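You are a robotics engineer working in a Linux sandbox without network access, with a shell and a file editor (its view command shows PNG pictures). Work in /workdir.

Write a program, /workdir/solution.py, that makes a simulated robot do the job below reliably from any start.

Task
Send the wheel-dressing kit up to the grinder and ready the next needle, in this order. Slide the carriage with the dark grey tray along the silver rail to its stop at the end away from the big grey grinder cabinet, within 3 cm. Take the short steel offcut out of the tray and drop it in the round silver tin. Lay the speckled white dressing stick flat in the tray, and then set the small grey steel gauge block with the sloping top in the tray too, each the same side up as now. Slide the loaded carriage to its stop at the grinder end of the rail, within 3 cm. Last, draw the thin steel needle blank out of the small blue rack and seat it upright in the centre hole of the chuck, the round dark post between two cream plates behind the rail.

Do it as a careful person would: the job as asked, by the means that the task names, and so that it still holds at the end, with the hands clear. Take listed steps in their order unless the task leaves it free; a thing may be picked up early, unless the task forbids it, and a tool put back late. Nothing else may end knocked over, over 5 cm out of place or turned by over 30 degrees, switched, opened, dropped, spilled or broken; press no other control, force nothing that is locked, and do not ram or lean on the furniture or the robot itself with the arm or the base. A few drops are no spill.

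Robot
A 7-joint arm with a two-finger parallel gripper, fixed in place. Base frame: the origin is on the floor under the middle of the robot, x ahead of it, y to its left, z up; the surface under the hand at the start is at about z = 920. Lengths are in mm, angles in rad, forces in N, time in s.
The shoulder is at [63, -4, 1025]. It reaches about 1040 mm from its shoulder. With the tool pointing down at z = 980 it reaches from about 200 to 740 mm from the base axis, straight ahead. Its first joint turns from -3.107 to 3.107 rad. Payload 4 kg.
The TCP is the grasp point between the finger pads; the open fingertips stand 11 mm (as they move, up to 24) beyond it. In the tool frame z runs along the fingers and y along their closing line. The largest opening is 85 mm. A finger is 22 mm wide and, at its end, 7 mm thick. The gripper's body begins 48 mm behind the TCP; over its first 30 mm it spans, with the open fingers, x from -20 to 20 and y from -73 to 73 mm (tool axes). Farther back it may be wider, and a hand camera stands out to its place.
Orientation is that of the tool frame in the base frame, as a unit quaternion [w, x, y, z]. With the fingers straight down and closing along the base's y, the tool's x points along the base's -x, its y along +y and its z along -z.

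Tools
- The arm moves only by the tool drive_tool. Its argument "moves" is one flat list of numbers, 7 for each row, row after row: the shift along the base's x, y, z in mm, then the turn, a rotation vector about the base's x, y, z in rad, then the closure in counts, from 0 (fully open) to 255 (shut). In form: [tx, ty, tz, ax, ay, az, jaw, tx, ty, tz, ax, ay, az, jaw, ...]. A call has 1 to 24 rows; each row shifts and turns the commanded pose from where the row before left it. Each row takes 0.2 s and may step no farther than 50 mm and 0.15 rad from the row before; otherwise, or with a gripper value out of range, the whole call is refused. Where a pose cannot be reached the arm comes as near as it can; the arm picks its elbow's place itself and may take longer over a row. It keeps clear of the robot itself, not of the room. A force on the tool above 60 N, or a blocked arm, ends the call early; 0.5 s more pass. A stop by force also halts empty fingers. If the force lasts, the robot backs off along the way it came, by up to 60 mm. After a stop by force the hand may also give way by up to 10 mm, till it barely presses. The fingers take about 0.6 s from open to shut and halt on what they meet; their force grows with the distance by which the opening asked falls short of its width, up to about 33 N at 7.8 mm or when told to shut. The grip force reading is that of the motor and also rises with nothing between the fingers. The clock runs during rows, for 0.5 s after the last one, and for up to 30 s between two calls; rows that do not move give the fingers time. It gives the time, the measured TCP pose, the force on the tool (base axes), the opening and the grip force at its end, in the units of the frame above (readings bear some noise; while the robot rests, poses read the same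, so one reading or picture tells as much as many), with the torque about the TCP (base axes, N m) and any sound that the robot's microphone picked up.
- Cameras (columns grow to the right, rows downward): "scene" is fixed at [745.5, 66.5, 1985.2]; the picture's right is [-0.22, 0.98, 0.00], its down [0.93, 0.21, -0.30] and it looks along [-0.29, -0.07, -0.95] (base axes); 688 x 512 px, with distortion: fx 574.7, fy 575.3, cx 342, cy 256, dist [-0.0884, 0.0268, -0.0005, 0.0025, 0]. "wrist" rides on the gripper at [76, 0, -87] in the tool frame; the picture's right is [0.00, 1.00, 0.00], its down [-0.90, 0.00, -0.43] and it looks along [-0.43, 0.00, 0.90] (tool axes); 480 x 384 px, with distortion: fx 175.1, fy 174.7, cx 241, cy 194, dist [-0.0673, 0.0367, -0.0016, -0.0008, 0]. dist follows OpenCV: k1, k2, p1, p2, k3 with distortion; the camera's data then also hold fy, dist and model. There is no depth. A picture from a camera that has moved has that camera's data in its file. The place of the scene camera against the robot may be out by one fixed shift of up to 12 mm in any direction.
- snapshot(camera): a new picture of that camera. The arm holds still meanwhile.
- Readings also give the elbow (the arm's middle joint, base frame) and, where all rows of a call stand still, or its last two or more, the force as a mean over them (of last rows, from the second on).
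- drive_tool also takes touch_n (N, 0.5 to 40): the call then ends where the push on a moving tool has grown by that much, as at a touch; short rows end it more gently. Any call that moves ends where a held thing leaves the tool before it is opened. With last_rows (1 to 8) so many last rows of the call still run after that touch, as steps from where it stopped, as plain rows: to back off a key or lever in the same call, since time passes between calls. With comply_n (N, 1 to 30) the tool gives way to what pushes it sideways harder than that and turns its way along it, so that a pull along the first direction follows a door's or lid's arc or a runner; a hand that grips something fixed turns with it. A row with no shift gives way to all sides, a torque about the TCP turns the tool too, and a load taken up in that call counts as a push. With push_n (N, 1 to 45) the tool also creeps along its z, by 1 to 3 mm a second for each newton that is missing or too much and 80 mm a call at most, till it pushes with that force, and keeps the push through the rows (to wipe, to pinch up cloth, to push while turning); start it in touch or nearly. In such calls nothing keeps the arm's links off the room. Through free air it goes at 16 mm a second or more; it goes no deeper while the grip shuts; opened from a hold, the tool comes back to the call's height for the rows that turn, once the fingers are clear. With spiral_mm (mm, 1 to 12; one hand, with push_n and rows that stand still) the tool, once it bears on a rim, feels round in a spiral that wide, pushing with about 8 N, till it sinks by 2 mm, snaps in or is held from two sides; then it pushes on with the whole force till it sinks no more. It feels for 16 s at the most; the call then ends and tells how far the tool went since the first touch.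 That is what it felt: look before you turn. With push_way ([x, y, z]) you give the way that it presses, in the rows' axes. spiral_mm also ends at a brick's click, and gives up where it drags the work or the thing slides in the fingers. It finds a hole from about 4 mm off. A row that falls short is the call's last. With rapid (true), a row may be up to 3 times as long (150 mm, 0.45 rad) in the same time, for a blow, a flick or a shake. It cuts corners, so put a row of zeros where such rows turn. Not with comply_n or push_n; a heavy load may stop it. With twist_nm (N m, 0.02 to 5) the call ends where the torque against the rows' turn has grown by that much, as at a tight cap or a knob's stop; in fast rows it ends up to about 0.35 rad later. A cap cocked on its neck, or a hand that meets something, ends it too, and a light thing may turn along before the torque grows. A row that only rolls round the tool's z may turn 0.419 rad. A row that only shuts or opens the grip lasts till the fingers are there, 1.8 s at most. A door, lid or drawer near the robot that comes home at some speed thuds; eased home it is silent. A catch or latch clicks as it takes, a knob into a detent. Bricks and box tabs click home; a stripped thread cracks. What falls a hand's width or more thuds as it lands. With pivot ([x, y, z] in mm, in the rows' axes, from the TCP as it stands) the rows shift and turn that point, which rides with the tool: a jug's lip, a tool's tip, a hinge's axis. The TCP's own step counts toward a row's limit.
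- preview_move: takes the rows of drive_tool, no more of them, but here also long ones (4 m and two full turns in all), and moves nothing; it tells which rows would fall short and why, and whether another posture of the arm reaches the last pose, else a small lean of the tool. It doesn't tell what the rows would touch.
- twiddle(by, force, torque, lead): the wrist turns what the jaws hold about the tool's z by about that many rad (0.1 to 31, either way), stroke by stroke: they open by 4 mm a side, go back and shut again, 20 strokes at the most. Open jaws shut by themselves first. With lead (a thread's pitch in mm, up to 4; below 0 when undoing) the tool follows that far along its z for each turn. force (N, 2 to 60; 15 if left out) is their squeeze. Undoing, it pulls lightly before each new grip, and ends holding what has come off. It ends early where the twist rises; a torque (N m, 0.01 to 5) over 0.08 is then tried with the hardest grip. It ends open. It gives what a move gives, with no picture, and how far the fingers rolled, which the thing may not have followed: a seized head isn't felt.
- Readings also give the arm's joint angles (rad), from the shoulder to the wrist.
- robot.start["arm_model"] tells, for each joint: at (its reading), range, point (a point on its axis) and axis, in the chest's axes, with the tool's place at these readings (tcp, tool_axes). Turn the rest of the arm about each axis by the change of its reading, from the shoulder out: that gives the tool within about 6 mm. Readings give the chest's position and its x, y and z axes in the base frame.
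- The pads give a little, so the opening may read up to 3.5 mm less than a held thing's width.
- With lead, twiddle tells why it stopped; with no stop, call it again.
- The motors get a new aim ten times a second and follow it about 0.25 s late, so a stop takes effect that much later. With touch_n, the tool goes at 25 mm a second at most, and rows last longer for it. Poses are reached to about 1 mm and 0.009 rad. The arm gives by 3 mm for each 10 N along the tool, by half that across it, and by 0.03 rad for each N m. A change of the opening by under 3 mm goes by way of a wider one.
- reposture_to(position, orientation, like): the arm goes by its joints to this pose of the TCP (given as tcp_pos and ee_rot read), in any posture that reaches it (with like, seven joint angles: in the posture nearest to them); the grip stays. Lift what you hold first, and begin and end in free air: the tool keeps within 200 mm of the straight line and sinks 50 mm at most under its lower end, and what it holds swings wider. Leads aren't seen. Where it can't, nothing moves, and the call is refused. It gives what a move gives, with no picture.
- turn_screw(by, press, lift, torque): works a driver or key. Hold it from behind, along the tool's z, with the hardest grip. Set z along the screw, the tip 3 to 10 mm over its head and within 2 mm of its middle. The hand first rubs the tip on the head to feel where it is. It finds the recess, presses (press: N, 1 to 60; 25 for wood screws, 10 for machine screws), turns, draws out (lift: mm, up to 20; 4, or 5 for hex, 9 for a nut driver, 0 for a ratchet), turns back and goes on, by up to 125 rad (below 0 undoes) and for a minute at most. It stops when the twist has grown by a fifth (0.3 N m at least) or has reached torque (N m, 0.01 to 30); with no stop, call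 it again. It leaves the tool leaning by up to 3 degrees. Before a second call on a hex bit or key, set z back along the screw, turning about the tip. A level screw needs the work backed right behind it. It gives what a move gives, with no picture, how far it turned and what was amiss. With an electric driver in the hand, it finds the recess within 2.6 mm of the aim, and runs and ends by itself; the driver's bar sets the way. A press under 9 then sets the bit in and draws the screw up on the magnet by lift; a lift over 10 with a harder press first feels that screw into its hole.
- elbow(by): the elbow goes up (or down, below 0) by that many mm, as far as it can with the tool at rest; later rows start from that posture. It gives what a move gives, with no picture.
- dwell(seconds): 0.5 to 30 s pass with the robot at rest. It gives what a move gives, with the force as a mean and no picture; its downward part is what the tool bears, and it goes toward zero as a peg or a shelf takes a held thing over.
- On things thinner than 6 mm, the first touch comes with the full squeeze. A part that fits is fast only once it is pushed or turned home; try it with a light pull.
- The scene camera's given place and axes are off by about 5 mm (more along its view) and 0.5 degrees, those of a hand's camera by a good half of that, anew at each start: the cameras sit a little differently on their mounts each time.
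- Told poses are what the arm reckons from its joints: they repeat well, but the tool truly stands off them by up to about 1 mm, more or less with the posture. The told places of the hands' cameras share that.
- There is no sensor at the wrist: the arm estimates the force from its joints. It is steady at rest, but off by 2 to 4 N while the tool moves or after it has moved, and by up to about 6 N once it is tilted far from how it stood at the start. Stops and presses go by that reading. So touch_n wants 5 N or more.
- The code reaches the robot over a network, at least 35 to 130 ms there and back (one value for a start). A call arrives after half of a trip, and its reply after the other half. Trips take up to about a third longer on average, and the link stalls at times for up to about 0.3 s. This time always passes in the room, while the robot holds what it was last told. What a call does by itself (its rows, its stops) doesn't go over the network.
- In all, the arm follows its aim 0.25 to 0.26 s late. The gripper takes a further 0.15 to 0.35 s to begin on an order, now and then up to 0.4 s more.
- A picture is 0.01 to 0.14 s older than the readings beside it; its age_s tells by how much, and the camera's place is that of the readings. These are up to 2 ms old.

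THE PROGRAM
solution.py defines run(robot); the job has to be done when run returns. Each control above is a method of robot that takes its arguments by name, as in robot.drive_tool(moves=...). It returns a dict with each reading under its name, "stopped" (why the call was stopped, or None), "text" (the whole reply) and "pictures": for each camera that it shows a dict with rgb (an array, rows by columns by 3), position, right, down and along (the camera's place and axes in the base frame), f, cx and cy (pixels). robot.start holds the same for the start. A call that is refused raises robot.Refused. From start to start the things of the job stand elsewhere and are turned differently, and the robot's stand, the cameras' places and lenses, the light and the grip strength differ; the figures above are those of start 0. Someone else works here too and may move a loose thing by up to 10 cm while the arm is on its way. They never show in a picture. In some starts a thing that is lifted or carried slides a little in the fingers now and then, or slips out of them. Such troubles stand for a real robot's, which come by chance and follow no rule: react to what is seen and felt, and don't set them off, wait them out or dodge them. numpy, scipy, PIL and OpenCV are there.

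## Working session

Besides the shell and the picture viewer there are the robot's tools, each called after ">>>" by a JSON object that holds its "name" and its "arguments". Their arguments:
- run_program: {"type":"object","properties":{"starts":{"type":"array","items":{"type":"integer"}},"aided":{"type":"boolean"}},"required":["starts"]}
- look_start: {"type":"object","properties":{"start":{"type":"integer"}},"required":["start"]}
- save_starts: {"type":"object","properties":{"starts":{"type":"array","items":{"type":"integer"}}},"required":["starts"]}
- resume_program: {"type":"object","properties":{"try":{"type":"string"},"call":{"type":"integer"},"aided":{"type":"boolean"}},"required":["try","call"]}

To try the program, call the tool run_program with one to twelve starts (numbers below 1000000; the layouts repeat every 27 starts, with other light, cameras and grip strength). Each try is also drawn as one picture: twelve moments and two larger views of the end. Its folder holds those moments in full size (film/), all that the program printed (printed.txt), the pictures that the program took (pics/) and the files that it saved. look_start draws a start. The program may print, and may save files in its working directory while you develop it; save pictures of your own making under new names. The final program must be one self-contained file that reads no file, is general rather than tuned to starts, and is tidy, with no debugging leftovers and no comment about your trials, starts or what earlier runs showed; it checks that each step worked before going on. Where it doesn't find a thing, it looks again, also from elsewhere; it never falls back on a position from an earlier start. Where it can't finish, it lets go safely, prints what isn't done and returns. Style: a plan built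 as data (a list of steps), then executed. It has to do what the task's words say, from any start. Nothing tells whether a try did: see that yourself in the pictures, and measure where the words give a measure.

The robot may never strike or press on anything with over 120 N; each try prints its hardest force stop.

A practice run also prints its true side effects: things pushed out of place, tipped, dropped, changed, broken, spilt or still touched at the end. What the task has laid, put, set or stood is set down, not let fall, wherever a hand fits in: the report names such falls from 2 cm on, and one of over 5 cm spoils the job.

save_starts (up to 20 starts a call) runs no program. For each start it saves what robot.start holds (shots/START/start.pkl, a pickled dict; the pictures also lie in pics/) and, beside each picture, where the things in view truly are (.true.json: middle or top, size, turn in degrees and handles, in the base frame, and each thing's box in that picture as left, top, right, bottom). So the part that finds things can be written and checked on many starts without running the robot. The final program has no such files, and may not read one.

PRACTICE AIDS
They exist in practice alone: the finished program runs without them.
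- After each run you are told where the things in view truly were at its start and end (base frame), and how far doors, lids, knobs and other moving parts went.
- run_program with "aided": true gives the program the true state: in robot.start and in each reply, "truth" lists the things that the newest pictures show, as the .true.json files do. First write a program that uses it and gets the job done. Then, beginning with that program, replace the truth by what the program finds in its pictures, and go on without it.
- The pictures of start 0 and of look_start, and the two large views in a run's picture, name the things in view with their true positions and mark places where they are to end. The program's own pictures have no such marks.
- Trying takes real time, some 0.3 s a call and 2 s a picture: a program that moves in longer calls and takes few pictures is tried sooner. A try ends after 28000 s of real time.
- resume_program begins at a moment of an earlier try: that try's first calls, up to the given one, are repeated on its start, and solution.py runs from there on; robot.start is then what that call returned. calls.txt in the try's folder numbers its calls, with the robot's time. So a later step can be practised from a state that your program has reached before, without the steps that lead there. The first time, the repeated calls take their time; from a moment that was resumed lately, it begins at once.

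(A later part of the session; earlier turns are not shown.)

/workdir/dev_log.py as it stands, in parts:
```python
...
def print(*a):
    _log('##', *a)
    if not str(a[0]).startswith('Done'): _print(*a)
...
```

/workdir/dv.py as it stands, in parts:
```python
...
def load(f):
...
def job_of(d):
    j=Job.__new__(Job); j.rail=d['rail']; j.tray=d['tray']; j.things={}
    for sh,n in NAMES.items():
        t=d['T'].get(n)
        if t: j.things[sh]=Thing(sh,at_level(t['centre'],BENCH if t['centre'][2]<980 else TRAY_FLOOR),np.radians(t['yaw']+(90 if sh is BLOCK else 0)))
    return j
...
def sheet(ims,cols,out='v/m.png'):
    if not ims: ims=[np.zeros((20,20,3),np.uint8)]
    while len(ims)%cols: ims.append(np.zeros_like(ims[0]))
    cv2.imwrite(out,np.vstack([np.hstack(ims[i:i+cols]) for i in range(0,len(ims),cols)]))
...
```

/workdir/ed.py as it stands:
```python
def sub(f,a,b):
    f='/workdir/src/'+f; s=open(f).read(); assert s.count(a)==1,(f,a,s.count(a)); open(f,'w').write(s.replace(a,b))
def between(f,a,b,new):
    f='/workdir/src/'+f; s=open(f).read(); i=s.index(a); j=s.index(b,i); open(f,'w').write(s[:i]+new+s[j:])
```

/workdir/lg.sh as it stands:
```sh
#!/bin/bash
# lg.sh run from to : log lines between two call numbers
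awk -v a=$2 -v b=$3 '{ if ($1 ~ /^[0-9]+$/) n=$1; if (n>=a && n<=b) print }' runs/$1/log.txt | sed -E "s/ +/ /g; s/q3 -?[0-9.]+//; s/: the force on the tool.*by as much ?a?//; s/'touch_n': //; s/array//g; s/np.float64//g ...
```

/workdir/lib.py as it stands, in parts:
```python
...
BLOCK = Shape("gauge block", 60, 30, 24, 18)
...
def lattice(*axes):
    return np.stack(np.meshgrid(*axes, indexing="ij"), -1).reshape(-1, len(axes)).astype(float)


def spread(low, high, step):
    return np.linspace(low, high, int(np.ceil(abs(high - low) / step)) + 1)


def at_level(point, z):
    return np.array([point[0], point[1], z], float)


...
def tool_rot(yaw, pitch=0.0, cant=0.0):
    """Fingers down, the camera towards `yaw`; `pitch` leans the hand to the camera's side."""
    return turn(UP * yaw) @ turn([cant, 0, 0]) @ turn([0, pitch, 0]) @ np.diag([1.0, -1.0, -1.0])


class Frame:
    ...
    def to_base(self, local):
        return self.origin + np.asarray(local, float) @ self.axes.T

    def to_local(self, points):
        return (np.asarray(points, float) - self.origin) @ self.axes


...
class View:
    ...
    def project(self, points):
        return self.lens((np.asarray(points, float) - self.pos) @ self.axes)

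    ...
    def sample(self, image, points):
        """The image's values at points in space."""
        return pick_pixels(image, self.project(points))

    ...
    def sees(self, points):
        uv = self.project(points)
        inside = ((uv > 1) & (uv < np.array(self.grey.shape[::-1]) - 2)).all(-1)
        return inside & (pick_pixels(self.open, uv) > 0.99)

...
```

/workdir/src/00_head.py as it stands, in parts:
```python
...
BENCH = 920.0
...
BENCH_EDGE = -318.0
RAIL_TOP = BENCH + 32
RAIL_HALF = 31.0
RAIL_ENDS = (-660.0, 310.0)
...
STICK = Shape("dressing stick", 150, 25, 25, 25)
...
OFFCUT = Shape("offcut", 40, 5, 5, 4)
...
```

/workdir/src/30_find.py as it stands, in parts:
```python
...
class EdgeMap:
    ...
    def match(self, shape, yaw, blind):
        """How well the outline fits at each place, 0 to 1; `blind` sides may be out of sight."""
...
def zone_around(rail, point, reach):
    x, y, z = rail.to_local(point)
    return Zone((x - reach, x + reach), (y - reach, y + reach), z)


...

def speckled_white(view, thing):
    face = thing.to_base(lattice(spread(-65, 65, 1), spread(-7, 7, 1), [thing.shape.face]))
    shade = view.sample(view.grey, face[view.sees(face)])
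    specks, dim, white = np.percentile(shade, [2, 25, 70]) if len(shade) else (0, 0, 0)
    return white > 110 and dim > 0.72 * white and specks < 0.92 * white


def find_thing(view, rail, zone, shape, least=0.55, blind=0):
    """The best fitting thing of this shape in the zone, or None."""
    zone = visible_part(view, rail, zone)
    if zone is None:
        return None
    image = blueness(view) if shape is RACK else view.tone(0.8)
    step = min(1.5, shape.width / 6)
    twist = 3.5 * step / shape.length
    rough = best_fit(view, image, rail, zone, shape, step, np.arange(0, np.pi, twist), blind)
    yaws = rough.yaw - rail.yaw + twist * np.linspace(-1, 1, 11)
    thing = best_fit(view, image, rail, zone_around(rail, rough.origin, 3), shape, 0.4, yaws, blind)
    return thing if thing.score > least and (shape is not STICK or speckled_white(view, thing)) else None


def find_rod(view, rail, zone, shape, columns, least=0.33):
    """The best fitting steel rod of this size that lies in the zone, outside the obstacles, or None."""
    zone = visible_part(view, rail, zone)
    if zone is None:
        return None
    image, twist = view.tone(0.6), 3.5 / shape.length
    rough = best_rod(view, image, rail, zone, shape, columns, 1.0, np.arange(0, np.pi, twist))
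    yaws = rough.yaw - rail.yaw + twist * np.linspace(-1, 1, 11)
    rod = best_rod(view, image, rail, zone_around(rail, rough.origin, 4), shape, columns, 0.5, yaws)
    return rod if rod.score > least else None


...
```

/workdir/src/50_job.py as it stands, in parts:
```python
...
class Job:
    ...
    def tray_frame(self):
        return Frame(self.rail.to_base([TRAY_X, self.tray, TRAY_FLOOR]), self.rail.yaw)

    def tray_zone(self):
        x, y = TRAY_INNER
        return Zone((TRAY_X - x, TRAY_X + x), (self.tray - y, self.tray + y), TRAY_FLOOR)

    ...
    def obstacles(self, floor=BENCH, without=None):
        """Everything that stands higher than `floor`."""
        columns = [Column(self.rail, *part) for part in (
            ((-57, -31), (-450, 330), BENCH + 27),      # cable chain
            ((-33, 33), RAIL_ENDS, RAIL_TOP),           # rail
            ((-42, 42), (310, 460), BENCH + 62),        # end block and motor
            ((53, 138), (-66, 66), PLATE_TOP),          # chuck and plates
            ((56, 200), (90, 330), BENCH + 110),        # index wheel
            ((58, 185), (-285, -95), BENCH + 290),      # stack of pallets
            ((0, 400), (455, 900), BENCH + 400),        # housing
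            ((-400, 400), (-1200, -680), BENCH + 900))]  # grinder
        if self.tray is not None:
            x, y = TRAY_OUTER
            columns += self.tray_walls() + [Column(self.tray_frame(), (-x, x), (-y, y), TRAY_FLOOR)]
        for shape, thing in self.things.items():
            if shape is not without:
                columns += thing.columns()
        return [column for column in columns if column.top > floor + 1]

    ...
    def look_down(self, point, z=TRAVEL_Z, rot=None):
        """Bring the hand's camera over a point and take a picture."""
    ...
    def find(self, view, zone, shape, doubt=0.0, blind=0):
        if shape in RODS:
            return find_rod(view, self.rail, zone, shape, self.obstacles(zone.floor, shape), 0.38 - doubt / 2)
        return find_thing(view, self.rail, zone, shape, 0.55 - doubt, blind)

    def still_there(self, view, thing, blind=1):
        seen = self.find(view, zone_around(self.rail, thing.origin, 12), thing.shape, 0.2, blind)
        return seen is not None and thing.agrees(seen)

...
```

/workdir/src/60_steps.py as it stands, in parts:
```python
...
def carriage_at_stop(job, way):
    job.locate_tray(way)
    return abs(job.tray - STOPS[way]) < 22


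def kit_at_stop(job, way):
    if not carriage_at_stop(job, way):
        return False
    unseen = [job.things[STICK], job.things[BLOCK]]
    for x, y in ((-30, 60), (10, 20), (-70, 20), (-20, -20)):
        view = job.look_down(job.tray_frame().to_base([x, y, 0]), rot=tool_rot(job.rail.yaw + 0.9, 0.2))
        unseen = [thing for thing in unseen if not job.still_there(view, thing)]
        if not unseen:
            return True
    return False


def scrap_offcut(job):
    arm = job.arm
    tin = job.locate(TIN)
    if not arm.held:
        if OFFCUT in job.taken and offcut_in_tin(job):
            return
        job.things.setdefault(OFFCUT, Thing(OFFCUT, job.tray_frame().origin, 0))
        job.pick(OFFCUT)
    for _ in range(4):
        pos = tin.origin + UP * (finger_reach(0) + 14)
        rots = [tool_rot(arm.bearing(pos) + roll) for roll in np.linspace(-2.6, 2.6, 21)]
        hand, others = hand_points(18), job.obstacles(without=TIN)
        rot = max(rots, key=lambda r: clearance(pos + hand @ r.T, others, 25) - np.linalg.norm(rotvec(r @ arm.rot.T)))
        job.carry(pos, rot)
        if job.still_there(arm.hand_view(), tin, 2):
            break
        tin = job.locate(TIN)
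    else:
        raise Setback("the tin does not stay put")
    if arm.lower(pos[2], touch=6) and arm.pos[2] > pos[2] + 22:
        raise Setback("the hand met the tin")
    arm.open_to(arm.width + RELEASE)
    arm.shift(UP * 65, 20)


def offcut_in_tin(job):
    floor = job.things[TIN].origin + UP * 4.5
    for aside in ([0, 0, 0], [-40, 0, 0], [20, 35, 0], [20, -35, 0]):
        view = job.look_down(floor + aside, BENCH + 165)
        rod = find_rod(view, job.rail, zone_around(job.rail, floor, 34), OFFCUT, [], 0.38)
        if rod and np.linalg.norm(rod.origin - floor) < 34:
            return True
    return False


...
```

```bash
cd /workdir && ./lg.sh 016_start22 186 245 | grep -v "saw rack\|saw tin\|find_upright" | tail -75 | cut -c1-170; ./lg.sh 016_start26 146 160
```

```text
186 drive 4 [-53.9 -64.3 -10.3] 223 t 390.0 p [324.7, -114.3, 1095.3] F [-0.2, -0.7, -0.1] w 10.9  
187 snap wrist
188 drive 7 [150.1 0.5 9.7] 223 t 392.2 p [475.4, -113.7, 1104.0] F [0.3, 1.5, -0.8] w 10.9  
189 drive 2 [-0.6 -0.1 -9. ] 223 t 393.2 p [473.9, -113.7, 1095.4] F [-0.1, 1.7, 0.5] w 10.9  
190 snap wrist
191 drive 4 [-14.3 -92.3 9.6] 223 t 395.0 p [459.6, -206.6, 1104.9] F [1.2, 0.0, -0.2] w 10.9  
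192 snap wrist
193 drive 5 [ 0.5 140.6 0.1] 223 t 401.2 p [460.5, -65.7, 1105.5] F [0.1, 0.5, 0.9] w 10.9  
194 snap wrist
195 drive 9 [ -1.3 -280.3 -0.5] 223 t 407.7 p [458.9, -346.1, 1104.3] F [0.8, -0.8, 0.8] w 10.9  
196 snap wrist
197 drive 12 [ 1.6 420.1 0.7] 223 t 414.1 p [460.1, 74.8, 1105.5] F [0.2, -1.7, -0.7] w 10.9  
198 snap wrist
 saw needle [490.2 174.5 920. ] 44 0.48 err [-5.8 -7.5]
199 drive 3 [31.5 28.4 -0.5] 223 t 419.0 p [491.8, 102.9, 1105.0] F [0.0, 0.4, -0.7] w 10.9  
200 snap wrist
 saw needle [490.3 176.3 920. ] 44 0.49 err [-5.7 -5.7]
 grasp [462.92 149.95 948.62] z [ 0.35 0.33 -0.88] y [ 0.69 -0.72 0. ] 21 [-38.03 0. 28.62] gap 21.8
201 drive 3 [0. 0. 0.] 191 t 425.3 p [491.6, 102.9, 1105.1] F [0.2, 0.9, -0.6] w 20.7  
202 drive 8 [ -28.7 47. -111.5] 191 t 427.5 p [463.0, 149.8, 993.7] F [0.5, 1.4, -1.8] w 20.7  
203 snap wrist
 saw needle [490. 176.5 920. ] 44 0.47 err [-6. -5.5]
204 drive 8 [ 0. 0. -39.5] 191 {8.0} t 430.0 p [462.8, 149.7, 954.6] F [0.4, 0.8, -1.0] w 20.7  
205 drive 17 [ 0. 0. -16.4] 191 {6} t 433.2 p [462.5, 149.6, 946.5] F [-0.9, 0.5, -0.1] w 20.7  stopped in row 13
206 drive 6 [ 0. 0. -6.] 191 {6} t 434.7 p [462.7, 149.5, 946.5] F [-0.4, 1.3, -0.4] w 20.7  stopped in row 5
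207 drive 1 [0. 0. 0.] 191 t 435.5 p [462.7, 149.6, 946.5] F [-0.3, 1.4, -0.8] w 20.7  
208 drive 4 [0. 0. 0.] 255 t 437.3 p [462.7, 149.5, 946.5] F [0.0, 1.7, -1.4] w 3.1  
209 drive 2 [ 0. 0. 20.] 255 t 438.3 p [462.3, 149.4, 965.7] F [0.9, 1.4, -2.6] w 3.1  
210 drive 24 [-71.7 61. 191.3] 255 t 444.0 p [390.3, 211.5, 1157.5] F [0.3, -2.5, 0.9] w 3.1  
211 drive 5 [-19.1 16.3 0. ] 255 t 445.6 p [371.4, 228.4, 1157.4] F [-0.6, -1.9, 0.8] w 3.1  
212 snap wrist (' blank', [387.0, 226.0, 1111.0], 140.0, 171)
 find_tip [ 393.57 225.38 1054.86] tip [74.23 0. 68.6 ]
 sight_tip None tip [79.3 1.09 71.35]
213 drive 16 [289.3 -59.6 5.4] 255 t 449.6 p [661.4, 166.9, 1163.6] F [0.3, -2.7, 0.9] w 3.1  
214 snap wrist (' blank', [677.0, 166.0, 1117.0], 140.0, 171)
 find_bore [ 685.83 165.16 1039. ] tip [79.3 1.09 71.35]
215 drive 4 [ -0.2 1.2 -12.8] 255 t 451.1 p [660.4, 168.4, 1150.7] F [-0.2, -2.6, 0.9] w 3.1  
216 drive 1 [ 0.8 -0.3 0.1] 255 t 451.9 p [660.9, 168.0, 1150.9] F [0.1, -2.6, 0.8] w 3.1  
 aim_needle None tip [79.3 1.09 71.35]
217 drive 16 [ 0. 0. -16.] 255 {6} t 455.0 p [661.2, 168.4, 1144.8] F [0.1, -3.3, 1.6] w 3.1  stopped in row 12
218 drive 4 [ 0. 0. 20.] 255 t 456.4 p [661.2, 168.4, 1165.0] F [0.1, -3.2, 0.4] w 3.1  
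219 drive 2 [0.3 0.1 1.2] 255 t 457.4 p [661.9, 168.6, 1165.5] F [0.2, -3.0, 0.5] w 3.1  
220 snap wrist (' blank', [675.0, 167.0, 1119.0], 139.0, 169)
 find_bore [ 685.71 165.46 1039. ] tip [79.38 1.13 76.09]
221 drive 3 [ -0.5 0.6 -11.3] 255 t 458.7 p [661.3, 169.1, 1154.7] F [-0.4, -2.4, 1.1] w 3.1  
222 drive 1 [ 0.5 -0.6 -0.4] 255 t 459.5 p [662.0, 168.3, 1154.4] F [-0.2, -2.4, 0.6] w 3.1  
 aim_needle None tip [79.38 1.13 76.09]
223 drive 16 [ 0. 0. -16.] 255 {6} t 462.8 p [661.5, 168.8, 1145.1] F [0.7, -3.1, 3.0] w 3.1  stopped in row 14
224 drive 4 [ 0. 0. 21.2] 255 t 464.2 p [661.6, 167.9, 1166.0] F [-1.0, -2.9, 0.2] w 3.1  
225 drive 12 [-266.9 52. -1.4] 255 t 467.4 p [394.2, 220.1, 1165.0] F [0.2, -3.8, 0.5] w 3.1  
226 snap wrist (' blank', [408.0, 218.0, 1118.0], 140.0, 170)
 find_tip [ 415.63 216.72 1054.28] tip [79.35 1.11 73.91]
 sight_tip None tip [85.39 1.4 77.37]
227 drive 15 [267.1 -51.5 6.6] 255 t 471.1 p [661.9, 168.4, 1172.3] F [0.2, -2.0, -0.6] w 3.1  
228 snap wrist (' blank', [676.0, 167.0, 1125.0], 139.0, 170)
 find_bore [ 685.7 165.26 1039. ] tip [85.39 1.4 77.37]
229 drive 4 [ -0.2 -0.5 -12.6] 255 t 472.8 p [661.3, 168.3, 1159.2] F [0.9, -3.3, 0.7] w 3.1  
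230 drive 1 [ 0.4 -0.5 0.5] 255 t 473.6 p [661.8, 167.6, 1159.3] F [0.1, -2.8, 0.3] w 3.1  
231 drive 1 [-0. 0.4 0.4] 255 t 474.4 p [662.0, 167.4, 1160.2] F [-0.3, -3.6, 0.4] w 3.1  
 aim_needle None tip [85.39 1.4 77.37]
232 drive 16 [ 0. 0. -16.] 255 {6} t 478.2 p [661.8, 168.3, 1145.6] F [0.9, -4.1, 2.8] w 3.1  
233 drive 20 [ 0. 0. -40.] 255 {7} t 479.8 p [662.9, 167.7, 1144.5] F [1.4, -3.2, 2.3] w 3.1  stopped in row 5
234 drive 6 [ 0. 0. -6.] 255 {7} t 481.6 p [661.8, 168.4, 1144.3] F [1.2, -2.6, 6.8] w 3.1  
235 drive 20 [ 0. 0. -38.7] 255 {7} t 486.2 p [663.1, 168.1, 1108.6] F [4.3, -3.1, 9.9] w 3.1  
236 drive 3 [0. 0. 0.] 180 t 488.2 p [663.1, 168.4, 1108.5] F [1.2, -2.6, 0.9] w 24.9  
237 drive 6 [-33.7 -9.4 75. ] 180 t 490.0 p [628.5, 158.0, 1176.3] F [0.1, -2.1, 0.7] w 24.9  
238 drive 11 [ 16. 15.4 -16.3] 180 t 493.0 p [644.1, 173.8, 1159.7] F [0.3, 0.3, 0.7] w 24.9  
239 snap wrist
240 drive 3 [-65. -41.7 0.3] 180 t 494.4 p [578.9, 131.2, 1160.3] F [1.6, -1.4, 0.4] w 24.9  
241 snap wrist
242 drive 5 [100.7 86. -0.3] 180 t 496.5 p [679.9, 217.4, 1159.2] F [-0.5, -0.8, 0.9] w 24.9  
243 snap wrist
## seat the needle in the chuck: the check failed
244 drive 3 [-35.4 -44. 0.8] 180 t 497.9 p [645.1, 173.8, 1160.5] F [-0.4, 0.5, -0.2] w 24.9  
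245 snap wrist
146 drive 3 [0. 0. 0.] 191 t 331.9 p [552.9, 208.4, 1105.3] F [-0.7, -0.5, 2.5] w 21.3  
147 drive 5 [ -11.4 33.8 -111.7] 191 t 333.6 p [541.5, 241.7, 993.6] F [0.4, -1.3, 3.3] w 21.3  
148 snap wrist
 saw needle [548.7 279.5 920. ] 80 0.83 err [-0.3 2.5]
149 drive 8 [ 0. 0. -39.4] 191 {8.0} t 336.1 p [541.9, 242.0, 954.5] F [-1.9, -1.4, 2.4] w 21.3  
150 drive 17 [ 0. 0. -16.3] 191 {6} t 339.1 p [541.6, 241.6, 946.1] F [0.3, -2.4, 3.8] w 21.3  stopped in row 12
151 drive 6 [ 0. 0. -6.] 191 {6} t 340.9 p [541.8, 241.6, 946.1] F [0.8, -0.8, 4.5] w 21.3  stopped in row 6
152 drive 1 [0. 0. 0.] 191 t 341.7 p [541.8, 241.7, 946.1] F [0.5, -1.0, 3.6] w 21.3  
153 drive 4 [0. 0. 0.] 255 t 343.8 p [541.8, 241.7, 946.4] F [1.0, -1.0, 4.6] w 2.9  
154 drive 2 [ 0. 0. 20.] 255 t 344.8 p [541.9, 241.7, 966.5] F [-0.6, -0.7, 2.7] w 2.9  
155 drive 17 [-120.3 -8.3 190.5] 255 t 348.2 p [446.9, 236.2, 1116.7] F [0.1, 0.1, 0.8] w 0.0  stopped in row 14: the held thing left the tool; the command heard: thud
156 drive 3 [0. 0. 0.] 180 t 350.1 p [448.1, 236.1, 1116.1] F [-1.9, -0.9, 1.1] w 24.7  
157 drive 6 [-29.9 -18.2 75. ] 180 t 351.9 p [418.1, 218.1, 1191.2] F [-0.8, -2.1, 1.9] w 24.7  
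## seat the needle in the chuck: the needle slipped out of the fingers
158 drive 9 [288.7 -37.1 -31.2] 180 t 354.7 p [706.5, 181.1, 1159.1] F [0.4, -2.2, -0.5] w 24.7  
159 snap wrist
 find_upright (([ 734.15, 169.73, 1039. ]), ([ 732.87, 170.08, 1039. ]), ([-0.07, 0.02, 1. ]), np.float32(0.20982786)) tip [74.23 0. 68.6 ]
160 drive 4 [-74.9 -44.4 0.9] 180 t 356.4 p [631.2, 136.9, 1160.9] F [0.0, 0.7, 1.5] w 24.7  
```

```bash
cd /workdir && cat > slips.py <<'EOF'
import glob,re,sys
# list every carry: the calls from closing to opening or slipping
for f in sorted(glob.glob('runs/0[01]*_start*/log.txt')):
    if not any(f.startswith('runs/'+a) for a in sys.argv[1:]): continue
    out=[];cur=None;last=None
    for l in open(f):
        m=re.match(r'(\d+) (\w+) (\d+) \[(.*?)\] (\d+) .*?t ([\d.]+) p \[(.*?)\] F \[.*?\] w ([\d.]+)(.*)',l)
        if not m: continue
        import numpy as np
        n,rows,jaw,t,p,w=int(m[1]),int(m[3]),int(m[5]),float(m[6]),np.array(eval(m[7])),float(m[8])
        if m[2]=='elbow': jaw=255 if cur else 0
        if cur is None and jaw==255 and w>1: cur=dict(w=w,t=t,p=p,d=0,n=n)
        elif cur:
            d0=cur['d']; cur['d']+=np.linalg.norm(p-last[1])
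            if jaw!=255: out.append('%.0f(%.0fs %.0fmm)'%(cur['w'],t-cur['t'],cur['d'])); cur=None
            elif w<cur['w']*0.5: out.append('%.0f SLIP[%d: %.1f-%.1fs %.0f-%.0fmm]'%(cur['w'],n,last[0]-cur['t'],t-cur['t'],d0,cur['d'])); cur=None
        last=(t,p)
    if any('SLIP' in o for o in out): print(f.split('/')[1],' '.join(out))
    else: print(f.split('/')[1],len(out))
EOF
python3 slips.py 00 010 011 012 013 015 016
```

```text
009_start0 3
010_start0 0
011_start0 1
012_start0 4
012_start1 4
012_start2 5 SLIP[57: 1.4-5.9s 45-388mm]
012_start3 4
012_start4 5(19s 673mm) 25(16s 426mm) 25(13s 188mm) 25 SLIP[99: 1.4-4.3s 45-95mm]
012_start5 4
013_start2 3
013_start4 4
013_start6 5(15s 459mm) 25 SLIP[62: 0.0-1.1s 0-23mm] 25(15s 302mm) 31 SLIP[98: 1.0-2.8s 20-21mm] 31(18s 586mm) 3(26s 474mm)
013_start7 4
013_start8 3
013_start9 3
015_start10 4
015_start11 4
015_start12 4
015_start13 4
015_start14 5
015_start15 5(13s 603mm) 25 SLIP[61: 0.0-1.2s 0-22mm] 25(13s 289mm) 30(14s 276mm) 3(30s 517mm)
015_start16 4
015_start17 4
015_start7 4
015_start9 4
016_start18 4
016_start19 4
016_start20 3
016_start21 5 SLIP[39: 0.9-6.2s 19-292mm] 25(13s 346mm) 30(16s 397mm) 3(27s 523mm)
016_start22 5(14s 672mm) 25(15s 312mm) 30 SLIP[73: 1.0-4.9s 20-181mm] 30(14s 285mm) 3 SLIP[127: 2.0-6.0s 49-289mm] 3 SLIP[168: 0.0-1.0s 0-20mm] 3(51s 1252mm)
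016_start23 4
016_start24 4
016_start25 4
016_start26 5(13s 619mm) 25(13s 193mm) 30(16s 300mm) 3 SLIP[111: 2.0-5.6s 49-265mm] 3 SLIP[155: 1.0-4.4s 20-198mm]
```

```bash
cd /workdir && ./lg.sh 016_start21 38 56 | grep -v "saw rack" | cut -c1-150; n=$(awk '/^[0-9]+ /{n=$1} /the check failed/{print n; exit}' runs/016_start20/log.txt); echo $n; grep "gauge" runs/016_start20/log.txt | head -12; ./lg.sh 016_start20 $((n-10)) $n | cut -c1-150; python3 -c "
import pickle;d=pickle.load(open('runs/016_start22/v159.pkl','rb'));print(d['T']['needle blank'])"; cat o1.txt; ls v/*.pkl
```

```text
38 drive 2 [ 0. 0. 20.] 255 t 96.8 p [629.8, 184.3, 1030.0] F [-0.5, 1.1, -2.5] w 4.7  
39 drive 24 [-105. -335.1 10.5] 255 t 102.1 p [526.5, -67.7, 1041.1] F [-0.9, 2.4, -0.7] w 0.0  stopped in row 22: the held thing left the tool; the c
## drop the offcut in the tin: the offcut slipped out of the fingers
40 drive 3 [0. 0. 0.] 223 t 103.5 p [526.6, -66.6, 1041.4] F [-0.6, 1.8, -0.5] w 10.8  
41 drive 2 [ 0. 0. 45.] 223 t 104.4 p [526.5, -66.5, 1086.4] F [0.1, 2.0, 1.1] w 10.8  
42 drive 12 [ -67.2 -319.4 18.6] 223 t 107.7 p [458.8, -385.8, 1104.6] F [-0.8, 0.3, -0.3] w 10.8  
43 snap wrist
 saw tin [ 519.1 -348.8 920. ] 180 0.84 err [0.1 1.2]
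44 drive 2 [ 0.1 -0.3 -19.6] 223 t 111.8 p [459.0, -385.9, 1085.5] F [-1.1, 2.8, -1.2] w 10.8  
45 snap wrist
 saw offcut NOTHING
46 drive 3 [-41.7 2.5 -0.5] 223 t 113.1 p [417.3, -383.3, 1084.5] F [-2.4, 2.3, -0.4] w 10.8  
47 snap wrist
 saw offcut [ 547.8 -338.1 924.5] 114 0.38 err [ 40.8 -542.1]
48 drive 3 [41.6 -2.8 0.5] 223 t 114.5 p [459.8, -386.0, 1085.3] F [0.0, 1.3, -1.8] w 10.8  
49 snap wrist
 saw offcut NOTHING
50 drive 3 [-42.5 2.6 -0.3] 223 t 115.8 p [416.8, -383.5, 1085.2] F [-3.1, -0.3, -1.2] w 10.8  
51 snap wrist
 saw offcut [ 547.6 -337.7 924.5] 114 0.39 err [ 40.6 -541.7]
## Done: drop the offcut in the tin
52 drive 19 [-46. 637.3 19.8] 223 t 120.7 p [369.9, 253.5, 1104.5] F [-1.0, 2.5, -0.7] w 10.8  
53 snap wrist
 saw dressing stick [333.7 312.3 920. ] 88 0.81 err [-0.3 0.3]
 saw gauge block [526.4 414.2 920. ] 95 0.79 err [-0.6 1.2]
 grasp [333.72 312.28 946.09] z [ 0. 0. -1.] y [ 1. -0.04 0. ] 43 [ 0. 0. 26.09] gap 60.0
54 drive 3 [0. 0. 0.] 127 t 125.1 p [370.0, 253.2, 1104.6] F [-1.0, 2.2, -0.8] w 42.8  
55 drive 5 [ -36.3 59.1 -113.5] 127 t 126.7 p [333.7, 312.4, 991.1] F [-0.7, 3.3, 0.3] w 42.8  
56 snap wrist
 saw dressing stick [334.3 312.5 920. ] 88 0.78 err [0.3 0.5]
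102
    saw gauge block [389.  506.4 920. ] 88 0.83 err [-1.   0.4]
    saw gauge block [390.8 503.1 920. ] 90 0.85 err [ 0.8 -2.9]
    saw gauge block [392.3 505.5 920. ] 90 0.83 err [ 2.3 -0.5]
    saw gauge block [388.4 504.2 920. ] 89 0.78 err [-1.6 -1.8]
    saw gauge block [590.9 218.1 984. ] 180 0.79 err [0.9 1.1]
## Done: set the gauge block in the tray
    saw gauge block [ 590.4 -379.6  984. ] 5 0.79 err [0.4 3.4]
    saw gauge block [ 590.8 -380.   984. ] 5 0.79 err [0.8 3. ]
    saw gauge block [ 593.  -379.6  984. ] 5 0.68 err [3.  3.4]
    saw gauge block [ 590.4 -380.3  984. ] 3 0.77 err [0.4 2.7]
    saw gauge block [ 590.4 -379.6  984. ] 6 0.79 err [0.4 3.4]
    saw gauge block [ 590.4 -380.   984. ] 5 0.79 err [0.4 3. ]
92 drive 2 [ 0. 0. 45.] 255 t 226.8 p [548.0, -158.8, 1048.8] F [0.2, 0.0, 1.9] w 0.0  
93 drive 3 [-4.2 15.8 56.2] 255 t 227.9 p [543.8, -142.9, 1105.5] F [1.2, -0.9, 2.0] w 0.0  
94 snap wrist
 find_tray -523.0 tip None
95 drive 20 [ -50.2 -171.9 -0.5] 255 t 232.8 p [494.2, -314.4, 1105.7] F [1.7, 0.6, 1.5] w 0.0  
96 snap wrist
 saw dressing stick [ 562.3 -273.4 984. ] 90 0.85 err [1.3 2.6]
 saw gauge block [ 590.4 -379.6 984. ] 5 0.79 err [0.4 3.4]
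97 drive 3 [ 39.3 -40.4 -0.7] 255 t 234.6 p [533.5, -354.8, 1103.5] F [0.6, -0.3, 1.8] w 0.0  
98 snap wrist
 saw gauge block [ 590.8 -380. 984. ] 5 0.79 err [0.8 3. ]
99 drive 3 [-80. 0. 1.5] 255 t 236.0 p [453.3, -354.9, 1106.1] F [2.1, 0.7, 2.1] w 0.0  
100 snap wrist
 saw gauge block [ 593. -379.6 984. ] 5 0.68 err [3. 3.4]
101 drive 3 [ 50.2 -39.9 -1.1] 255 t 237.4 p [503.6, -394.7, 1104.1] F [1.0, -1.0, 2.0] w 0.0  
102 snap wrist
 saw gauge block [ 590.4 -380.3 984. ] 3 0.77 err [0.4 2.7]
## slide the carriage to its stop at the grinder: the check failed
{'name': 'needle blank', 'centre': [497.0, 182.0, 931.0], 'size': [3.0, 3.0, 120.0], 'yaw': -60.0, 'tilt': 81, 'foot_top_z': [919.0, 943.0]}
v/o1.pkl
```

```bash
cd /workdir; grep -h -B1 "Done: drop the offcut" runs/01[2356]_start*/log.txt | grep saw | awk '{print $(NF-3), $(NF-2), $(NF-1), $NF}' | tr '\n' ';'; echo; grep -c "offcut NOTHING" runs/01[56]_start*/log.txt | grep -v ":0"; python3 - <<'EOF'
from dv import *
o=pickle.load(open('v/o1.pkl','rb'))
for n in sorted(set(r[0] for r in o)):
    for zn in 'btr':
        a=[r[2] for r in o if r[0]==n and r[1]==zn and r[3]<10 and r[4]<70]; b=sorted([round(r[2],2) for r in o if r[0]==n and r[1]==zn and r[3]>=14])[::-1]
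        if a or b: print(n,zn,len(a),np.percentile(a,[0,10,50]) if a else '',len(b),b[:12])
sheet([r[6] for r in sorted(o,key=lambda r:-r[2]) if r[3]>=14][:40],10)
EOF
```

```text
0.69 err [0.6 0.4];0.78 err [-0.6 -1.4];0.46 err [-2.6 -1.6];0.69 err [-1.8 -1.5];0.61 err [-2. -0.9];0.67 err [2.3 1.6];0.56 err [-1.5 0.2];0.66 err [0.6 2.6];err [ 1. -0.1];err [ 1.3 -2.8];0.68 err [-0.5 -1.4];0.61 err [-1.3 2.1];0.59 err [-0.4 -0.2];err [ 0.2 -2.1];0.66 err [-2.8 -3.3];0.72 err [2.8 0.8];err [ 0.4 -0.6];0.69 err [-0.7 0.7];0.73 err [1.7 2.4];err [ 40.6 -541.7];0.58 err [-0.9 -0.9];err [ 0.4 -0.1];err [ 1. -2.8];err [ 0.8 -2.5];0.8 err [3.1 1.3];
runs/016_start21/log.txt:2
card pack b 1 [0.74 0.74 0.74] 1 [0.72]
dressing stick b 7 [0.82 0.82 0.83] 0 []
dressing stick t 8 [0.45 0.64 0.79] 0 []
gauge block b 5 [0.75 0.76 0.81] 16 [0.69, 0.68, 0.65, 0.65, 0.6, 0.57, 0.51, 0.51, 0.5, 0.5, 0.49, 0.49]
gauge block t 3 [0.74 0.75 0.76] 6 [0.52, 0.5, 0.48, 0.47, 0.46, 0.46]
gauge block r 0  11 [0.56, 0.54, 0.54, 0.53, 0.53, 0.53, 0.53, 0.5, 0.47, 0.47, 0.46]
rack b 4 [0.8  0.81 0.82] 0 []
tin b 13 [0.82 0.83 0.85] 1 [0.85]
```

View /workdir/v/m.png

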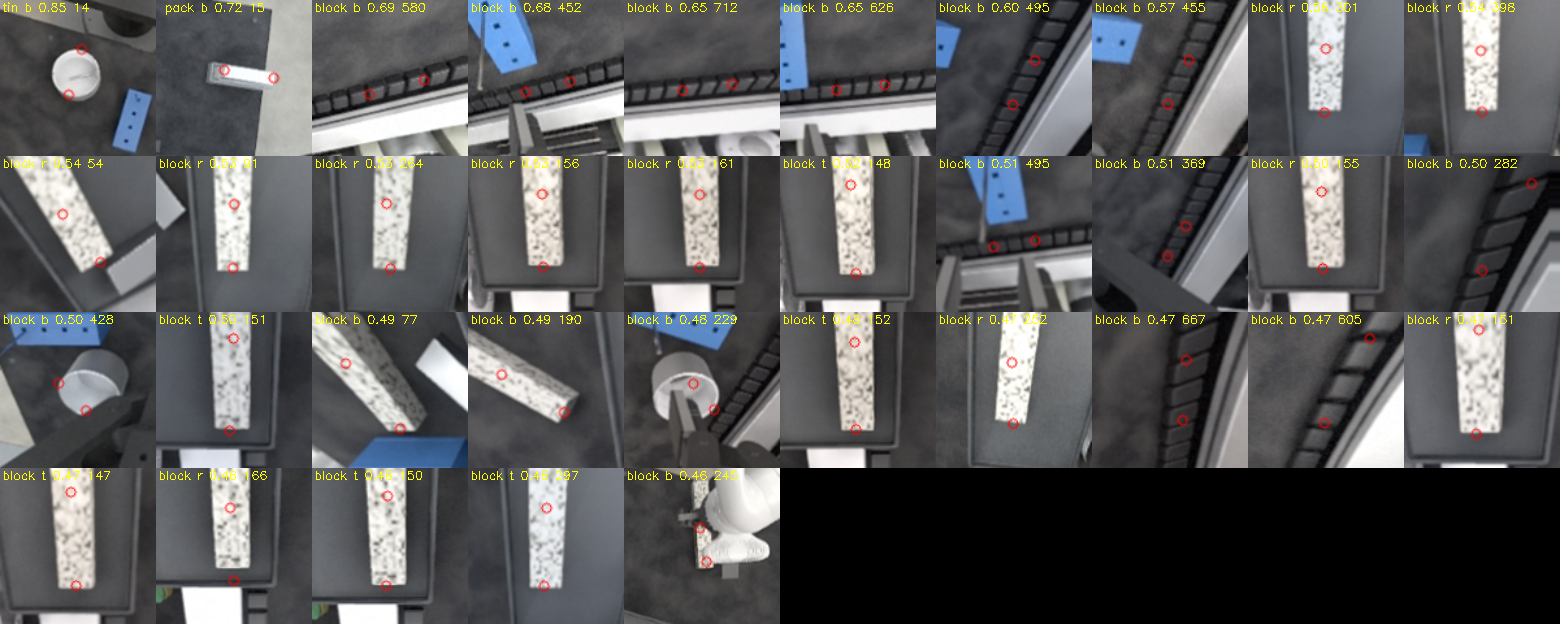

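```bash
cd /workdir && cat > t7.py <<'EOF'
import glob,sys
from dv import *
R=[]
for f in sorted(glob.glob('runs/01[2-6]_start*/v*.pkl')):
    d=pickle.load(open(f,'rb')); t=d['T'].get('angle gauge block')
    if not t or d['rail'] is None or d['cam']!='wrist' or t['centre'][2] not in (932,996) or (d['held'] and 'block' in d['held'][0]): continue
    if np.hypot(*(np.array(t['centre'])-d['pic']['position'])[:2])>150: continue
    d=load(f); v=d['view']; th=job_of(d).things[BLOCK]
    face = th.to_base(lattice(spread(-22, 22, 2), spread(-9, 9, 2), [18]))
    if v.sees(face).mean()<0.8: continue
    ch=d['rail'].to_base(lattice(spread(-52,-38,3),d['rail'].to_local(v.pos)[1]+spread(-150,150,3),[946])); ch=ch[v.sees(ch)]
    R.append((np.median(v.sample(v.grey, face[v.sees(face)])),np.median(v.sample(v.grey,ch)) if len(ch) else 0,f))
R.sort(); print(len(R)); print([(round(a),round(b),f[5:]) for a,b,f in R[:14]]); print(np.percentile([r[0] for r in R],[5,25,50]),np.percentile([r[1] for r in R],[5,50,90,97]))
ims=[]
for r,n in (('016_start21',45),('016_start21',47),('016_start22',159),('016_start22',162),('016_start26',145),('016_start26',148)):
    d=load('runs/%s/v%03d.pkl'%(r,n)); v=d['view']; c=d['T']['scrap tin' if '21' in r else 'needle blank']['centre']
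    im=cv2.cvtColor((255*(v.rgb/255)**0.7).astype(np.uint8),cv2.COLOR_RGB2BGR)
    ims.append(cv2.resize(cv2.getRectSubPix(im,(180,180),tuple(float(a) for a in v.project(c))),None,fx=2.2,fy=2.2))
sheet(ims,3)
EOF
python3 t7.py
```

```text
214
[(47, 77, '012_start3/v073.pkl'), (56, 22, '015_start9/v075.pkl'), (58, 11, '016_start20/v068.pkl'), (60, 26, '013_start9/v006.pkl'), (61, 26, '014_start9/v006.pkl'), (63, 4, '012_start5/v077.pkl'), (63, 27, '015_start9/v010.pkl'), (66, 0, '015_start13/v068.pkl'), (68, 2, '015_start7/v079.pkl'), (68, 25, '013_start9/v070.pkl'), (74, 0, '016_start25/v067.pkl'), (76, 0, '013_start8/v065.pkl'), (77, 21, '015_start17/v070.pkl'), (77, 36, '016_start21/v010.pkl')]
[ 75.21 113.01 135.62] [  0.    37.68  77.06 159.62]
```

View /workdir/v/m.png

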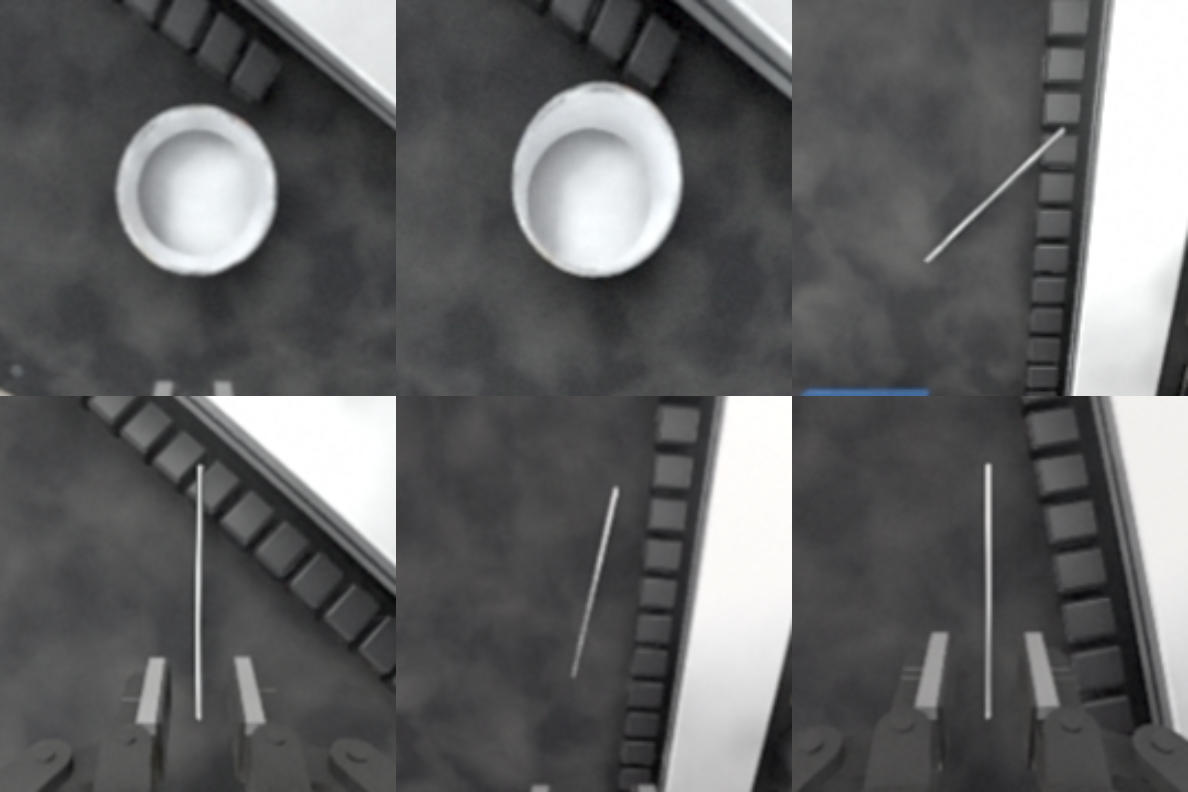

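```bash
cd /workdir && cat dev_drop.py dev_needle.py; cp -r src /tmp/src_016; python3 - <<'EOF'
from ed import *
# plausibility of things
between('30_find.py','def speckled_white','def find_thing','''def looks_right(view, rail, thing):
    """The stick must be speckled white, and the block must not be a link of the dark cable chain."""
    x, y = thing.shape.length * 0.42, thing.shape.width * 0.28
    face = thing.to_base(lattice(spread(-x, x, 1), spread(-y, y, 1), [thing.shape.face]))
    shade = view.sample(view.grey, face[view.sees(face)])
    specks, dim, light = np.percentile(shade, [2, 25, 70]) if len(shade) else (0, 0, 0)
    if thing.shape is STICK:
        return light > 110 and dim > 0.72 * light and specks < 0.92 * light
    return thing.shape is not BLOCK or dim > 65 or rail.to_local(thing.origin)[0] < CHAIN_X - 14


''')
sub('30_find.py','return thing if thing.score > least and (shape is not STICK or speckled_white(view, thing)) else None','return thing if thing.score > least and looks_right(view, rail, thing) else None')
sub('30_find.py','def find_thing(view, rail, zone, shape, least=0.55, blind=0):','def find_thing(view, rail, zone, shape, least, blind=0):')
sub('30_find.py','def find_rod(view, rail, zone, shape, columns, least=0.33):','def find_rod(view, rail, zone, shape, columns, least):')
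sub('00_head.py','RAIL_TOP = BENCH + 32\n','CHAIN_X = -57.0\nRAIL_TOP = BENCH + 32\n')
sub('50_job.py','((-57, -31), (-450, 330), BENCH + 27),      # cable chain','((CHAIN_X, -31), (-450, 330), BENCH + 27),  # cable chain')
sub('50_job.py','0.55 - doubt, blind)','0.6 - doubt, blind)')
sub('50_job.py','thing.shape, 0.2, blind)','thing.shape, 0.24, blind)')
sub('50_job.py','0.38 - doubt / 2)','0.38 - 0.4 * doubt)')
between('60_steps.py','def kit_at_stop','def scrap_offcut','''def kit_at_stop(job, way):
    if not carriage_at_stop(job, way):
        return False
    unseen = [STICK, BLOCK]
    for x, y in ((-30, 30), (10, 0), (-70, 0), (-20, -30)):
        view = job.look_down(job.tray_frame().to_base([x, y, 0]), rot=tool_rot(job.rail.yaw + 0.9, 0.1))
        unseen = [shape for shape in unseen if not job.find(view, job.tray_zone(), shape, 0.15, 1)]
        if not unseen:
            return True
    return False


''')
sub('60_steps.py','if rod and np.linalg.norm(rod.origin - floor) < 34:','if rod and np.linalg.norm(rod.origin - floor) < (33 if rod.score > 0.5 else 23):')
EOF
cat > t8.py <<'EOF'
import glob,sys
from dv import *
R=[]
for f in sorted(glob.glob('runs/01[2-6]_start*/v*.pkl')):
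    d=pickle.load(open(f,'rb')); t=d['T'].get('scrap tin'); o=d['T'].get('steel offcut')
    if not t or not o or d['rail'] is None or d['cam']!='wrist' or d['held']: continue
    if np.hypot(*(np.array(t['centre'])-d['pic']['position'])[:2])>60 or d['pos'][2]>1110: continue
    d=load(f); fl=at_level(t['centre'],924.5); r=find_rod(d['view'],d['rail'],zone_around(d['rail'],fl,34),OFFCUT,[],0)
    inside=np.linalg.norm(o['centre']-fl)<40
    if r: R.append((inside,round(float(r.score),2),round(np.linalg.norm(r.origin-fl))))
print(sorted(r[1:] for r in R if r[0])[:25]); print(sorted(r[1:] for r in R if not r[0])[::-1][:25])
EOF
python3 build.py dev_log.py; python3 t8.py
```

```text
PLAN = [PLAN[0], PLAN[6], PLAN[7]]
ATTEMPTS = 3
_follow = Arm.follow; _once = []
def _follow2(s, *w, **k):
    if s.held and not _once:
        _once.append(1); rng = np.random.default_rng(int(abs(s.robot.start['tcp_pos'][1]) * 10))
        line = s.line(w[0], w[-1]); _follow(s, w[0], line[rng.integers(len(line))], **k)
        _print('DROP at', s.pos); held = s.held; s.open_to(8); s.held = held; s.shut()
    return _follow(s, *w, **k)
Arm.follow = _follow2
PLAN = [PLAN[0], PLAN[6], PLAN[7]]
[(0.28, 29), (0.46, 8), (0.56, 4), (0.58, 7), (0.58, 8), (0.59, 8), (0.6, 4), (0.61, 3), (0.61, 8), (0.65, 3), (0.66, 10), (0.67, 1), (0.67, 4), (0.68, 2), (0.68, 5), (0.69, 2), (0.69, 3), (0.7, 5), (0.71, 1), (0.72, 7), (0.73, 3), (0.73, 7), (0.74, 3), (0.74, 5), (0.75, 2)]
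[(0.39, 32), (0.39, 31), (0.35, 31), (0.35, 30), (0.34, 31), (0.33, 32), (0.32, 31), (0.32, 31), (0.32, 31), (0.31, 38), (0.31, 34), (0.3, 30), (0.29, 31), (0.29, 31), (0.29, 31), (0.29, 30), (0.29, 30), (0.29, 29), (0.27, 37), (0.27, 32), (0.26, 31), (0.26, 30), (0.26, 30), (0.26, 29), (0.25, 41)]
```

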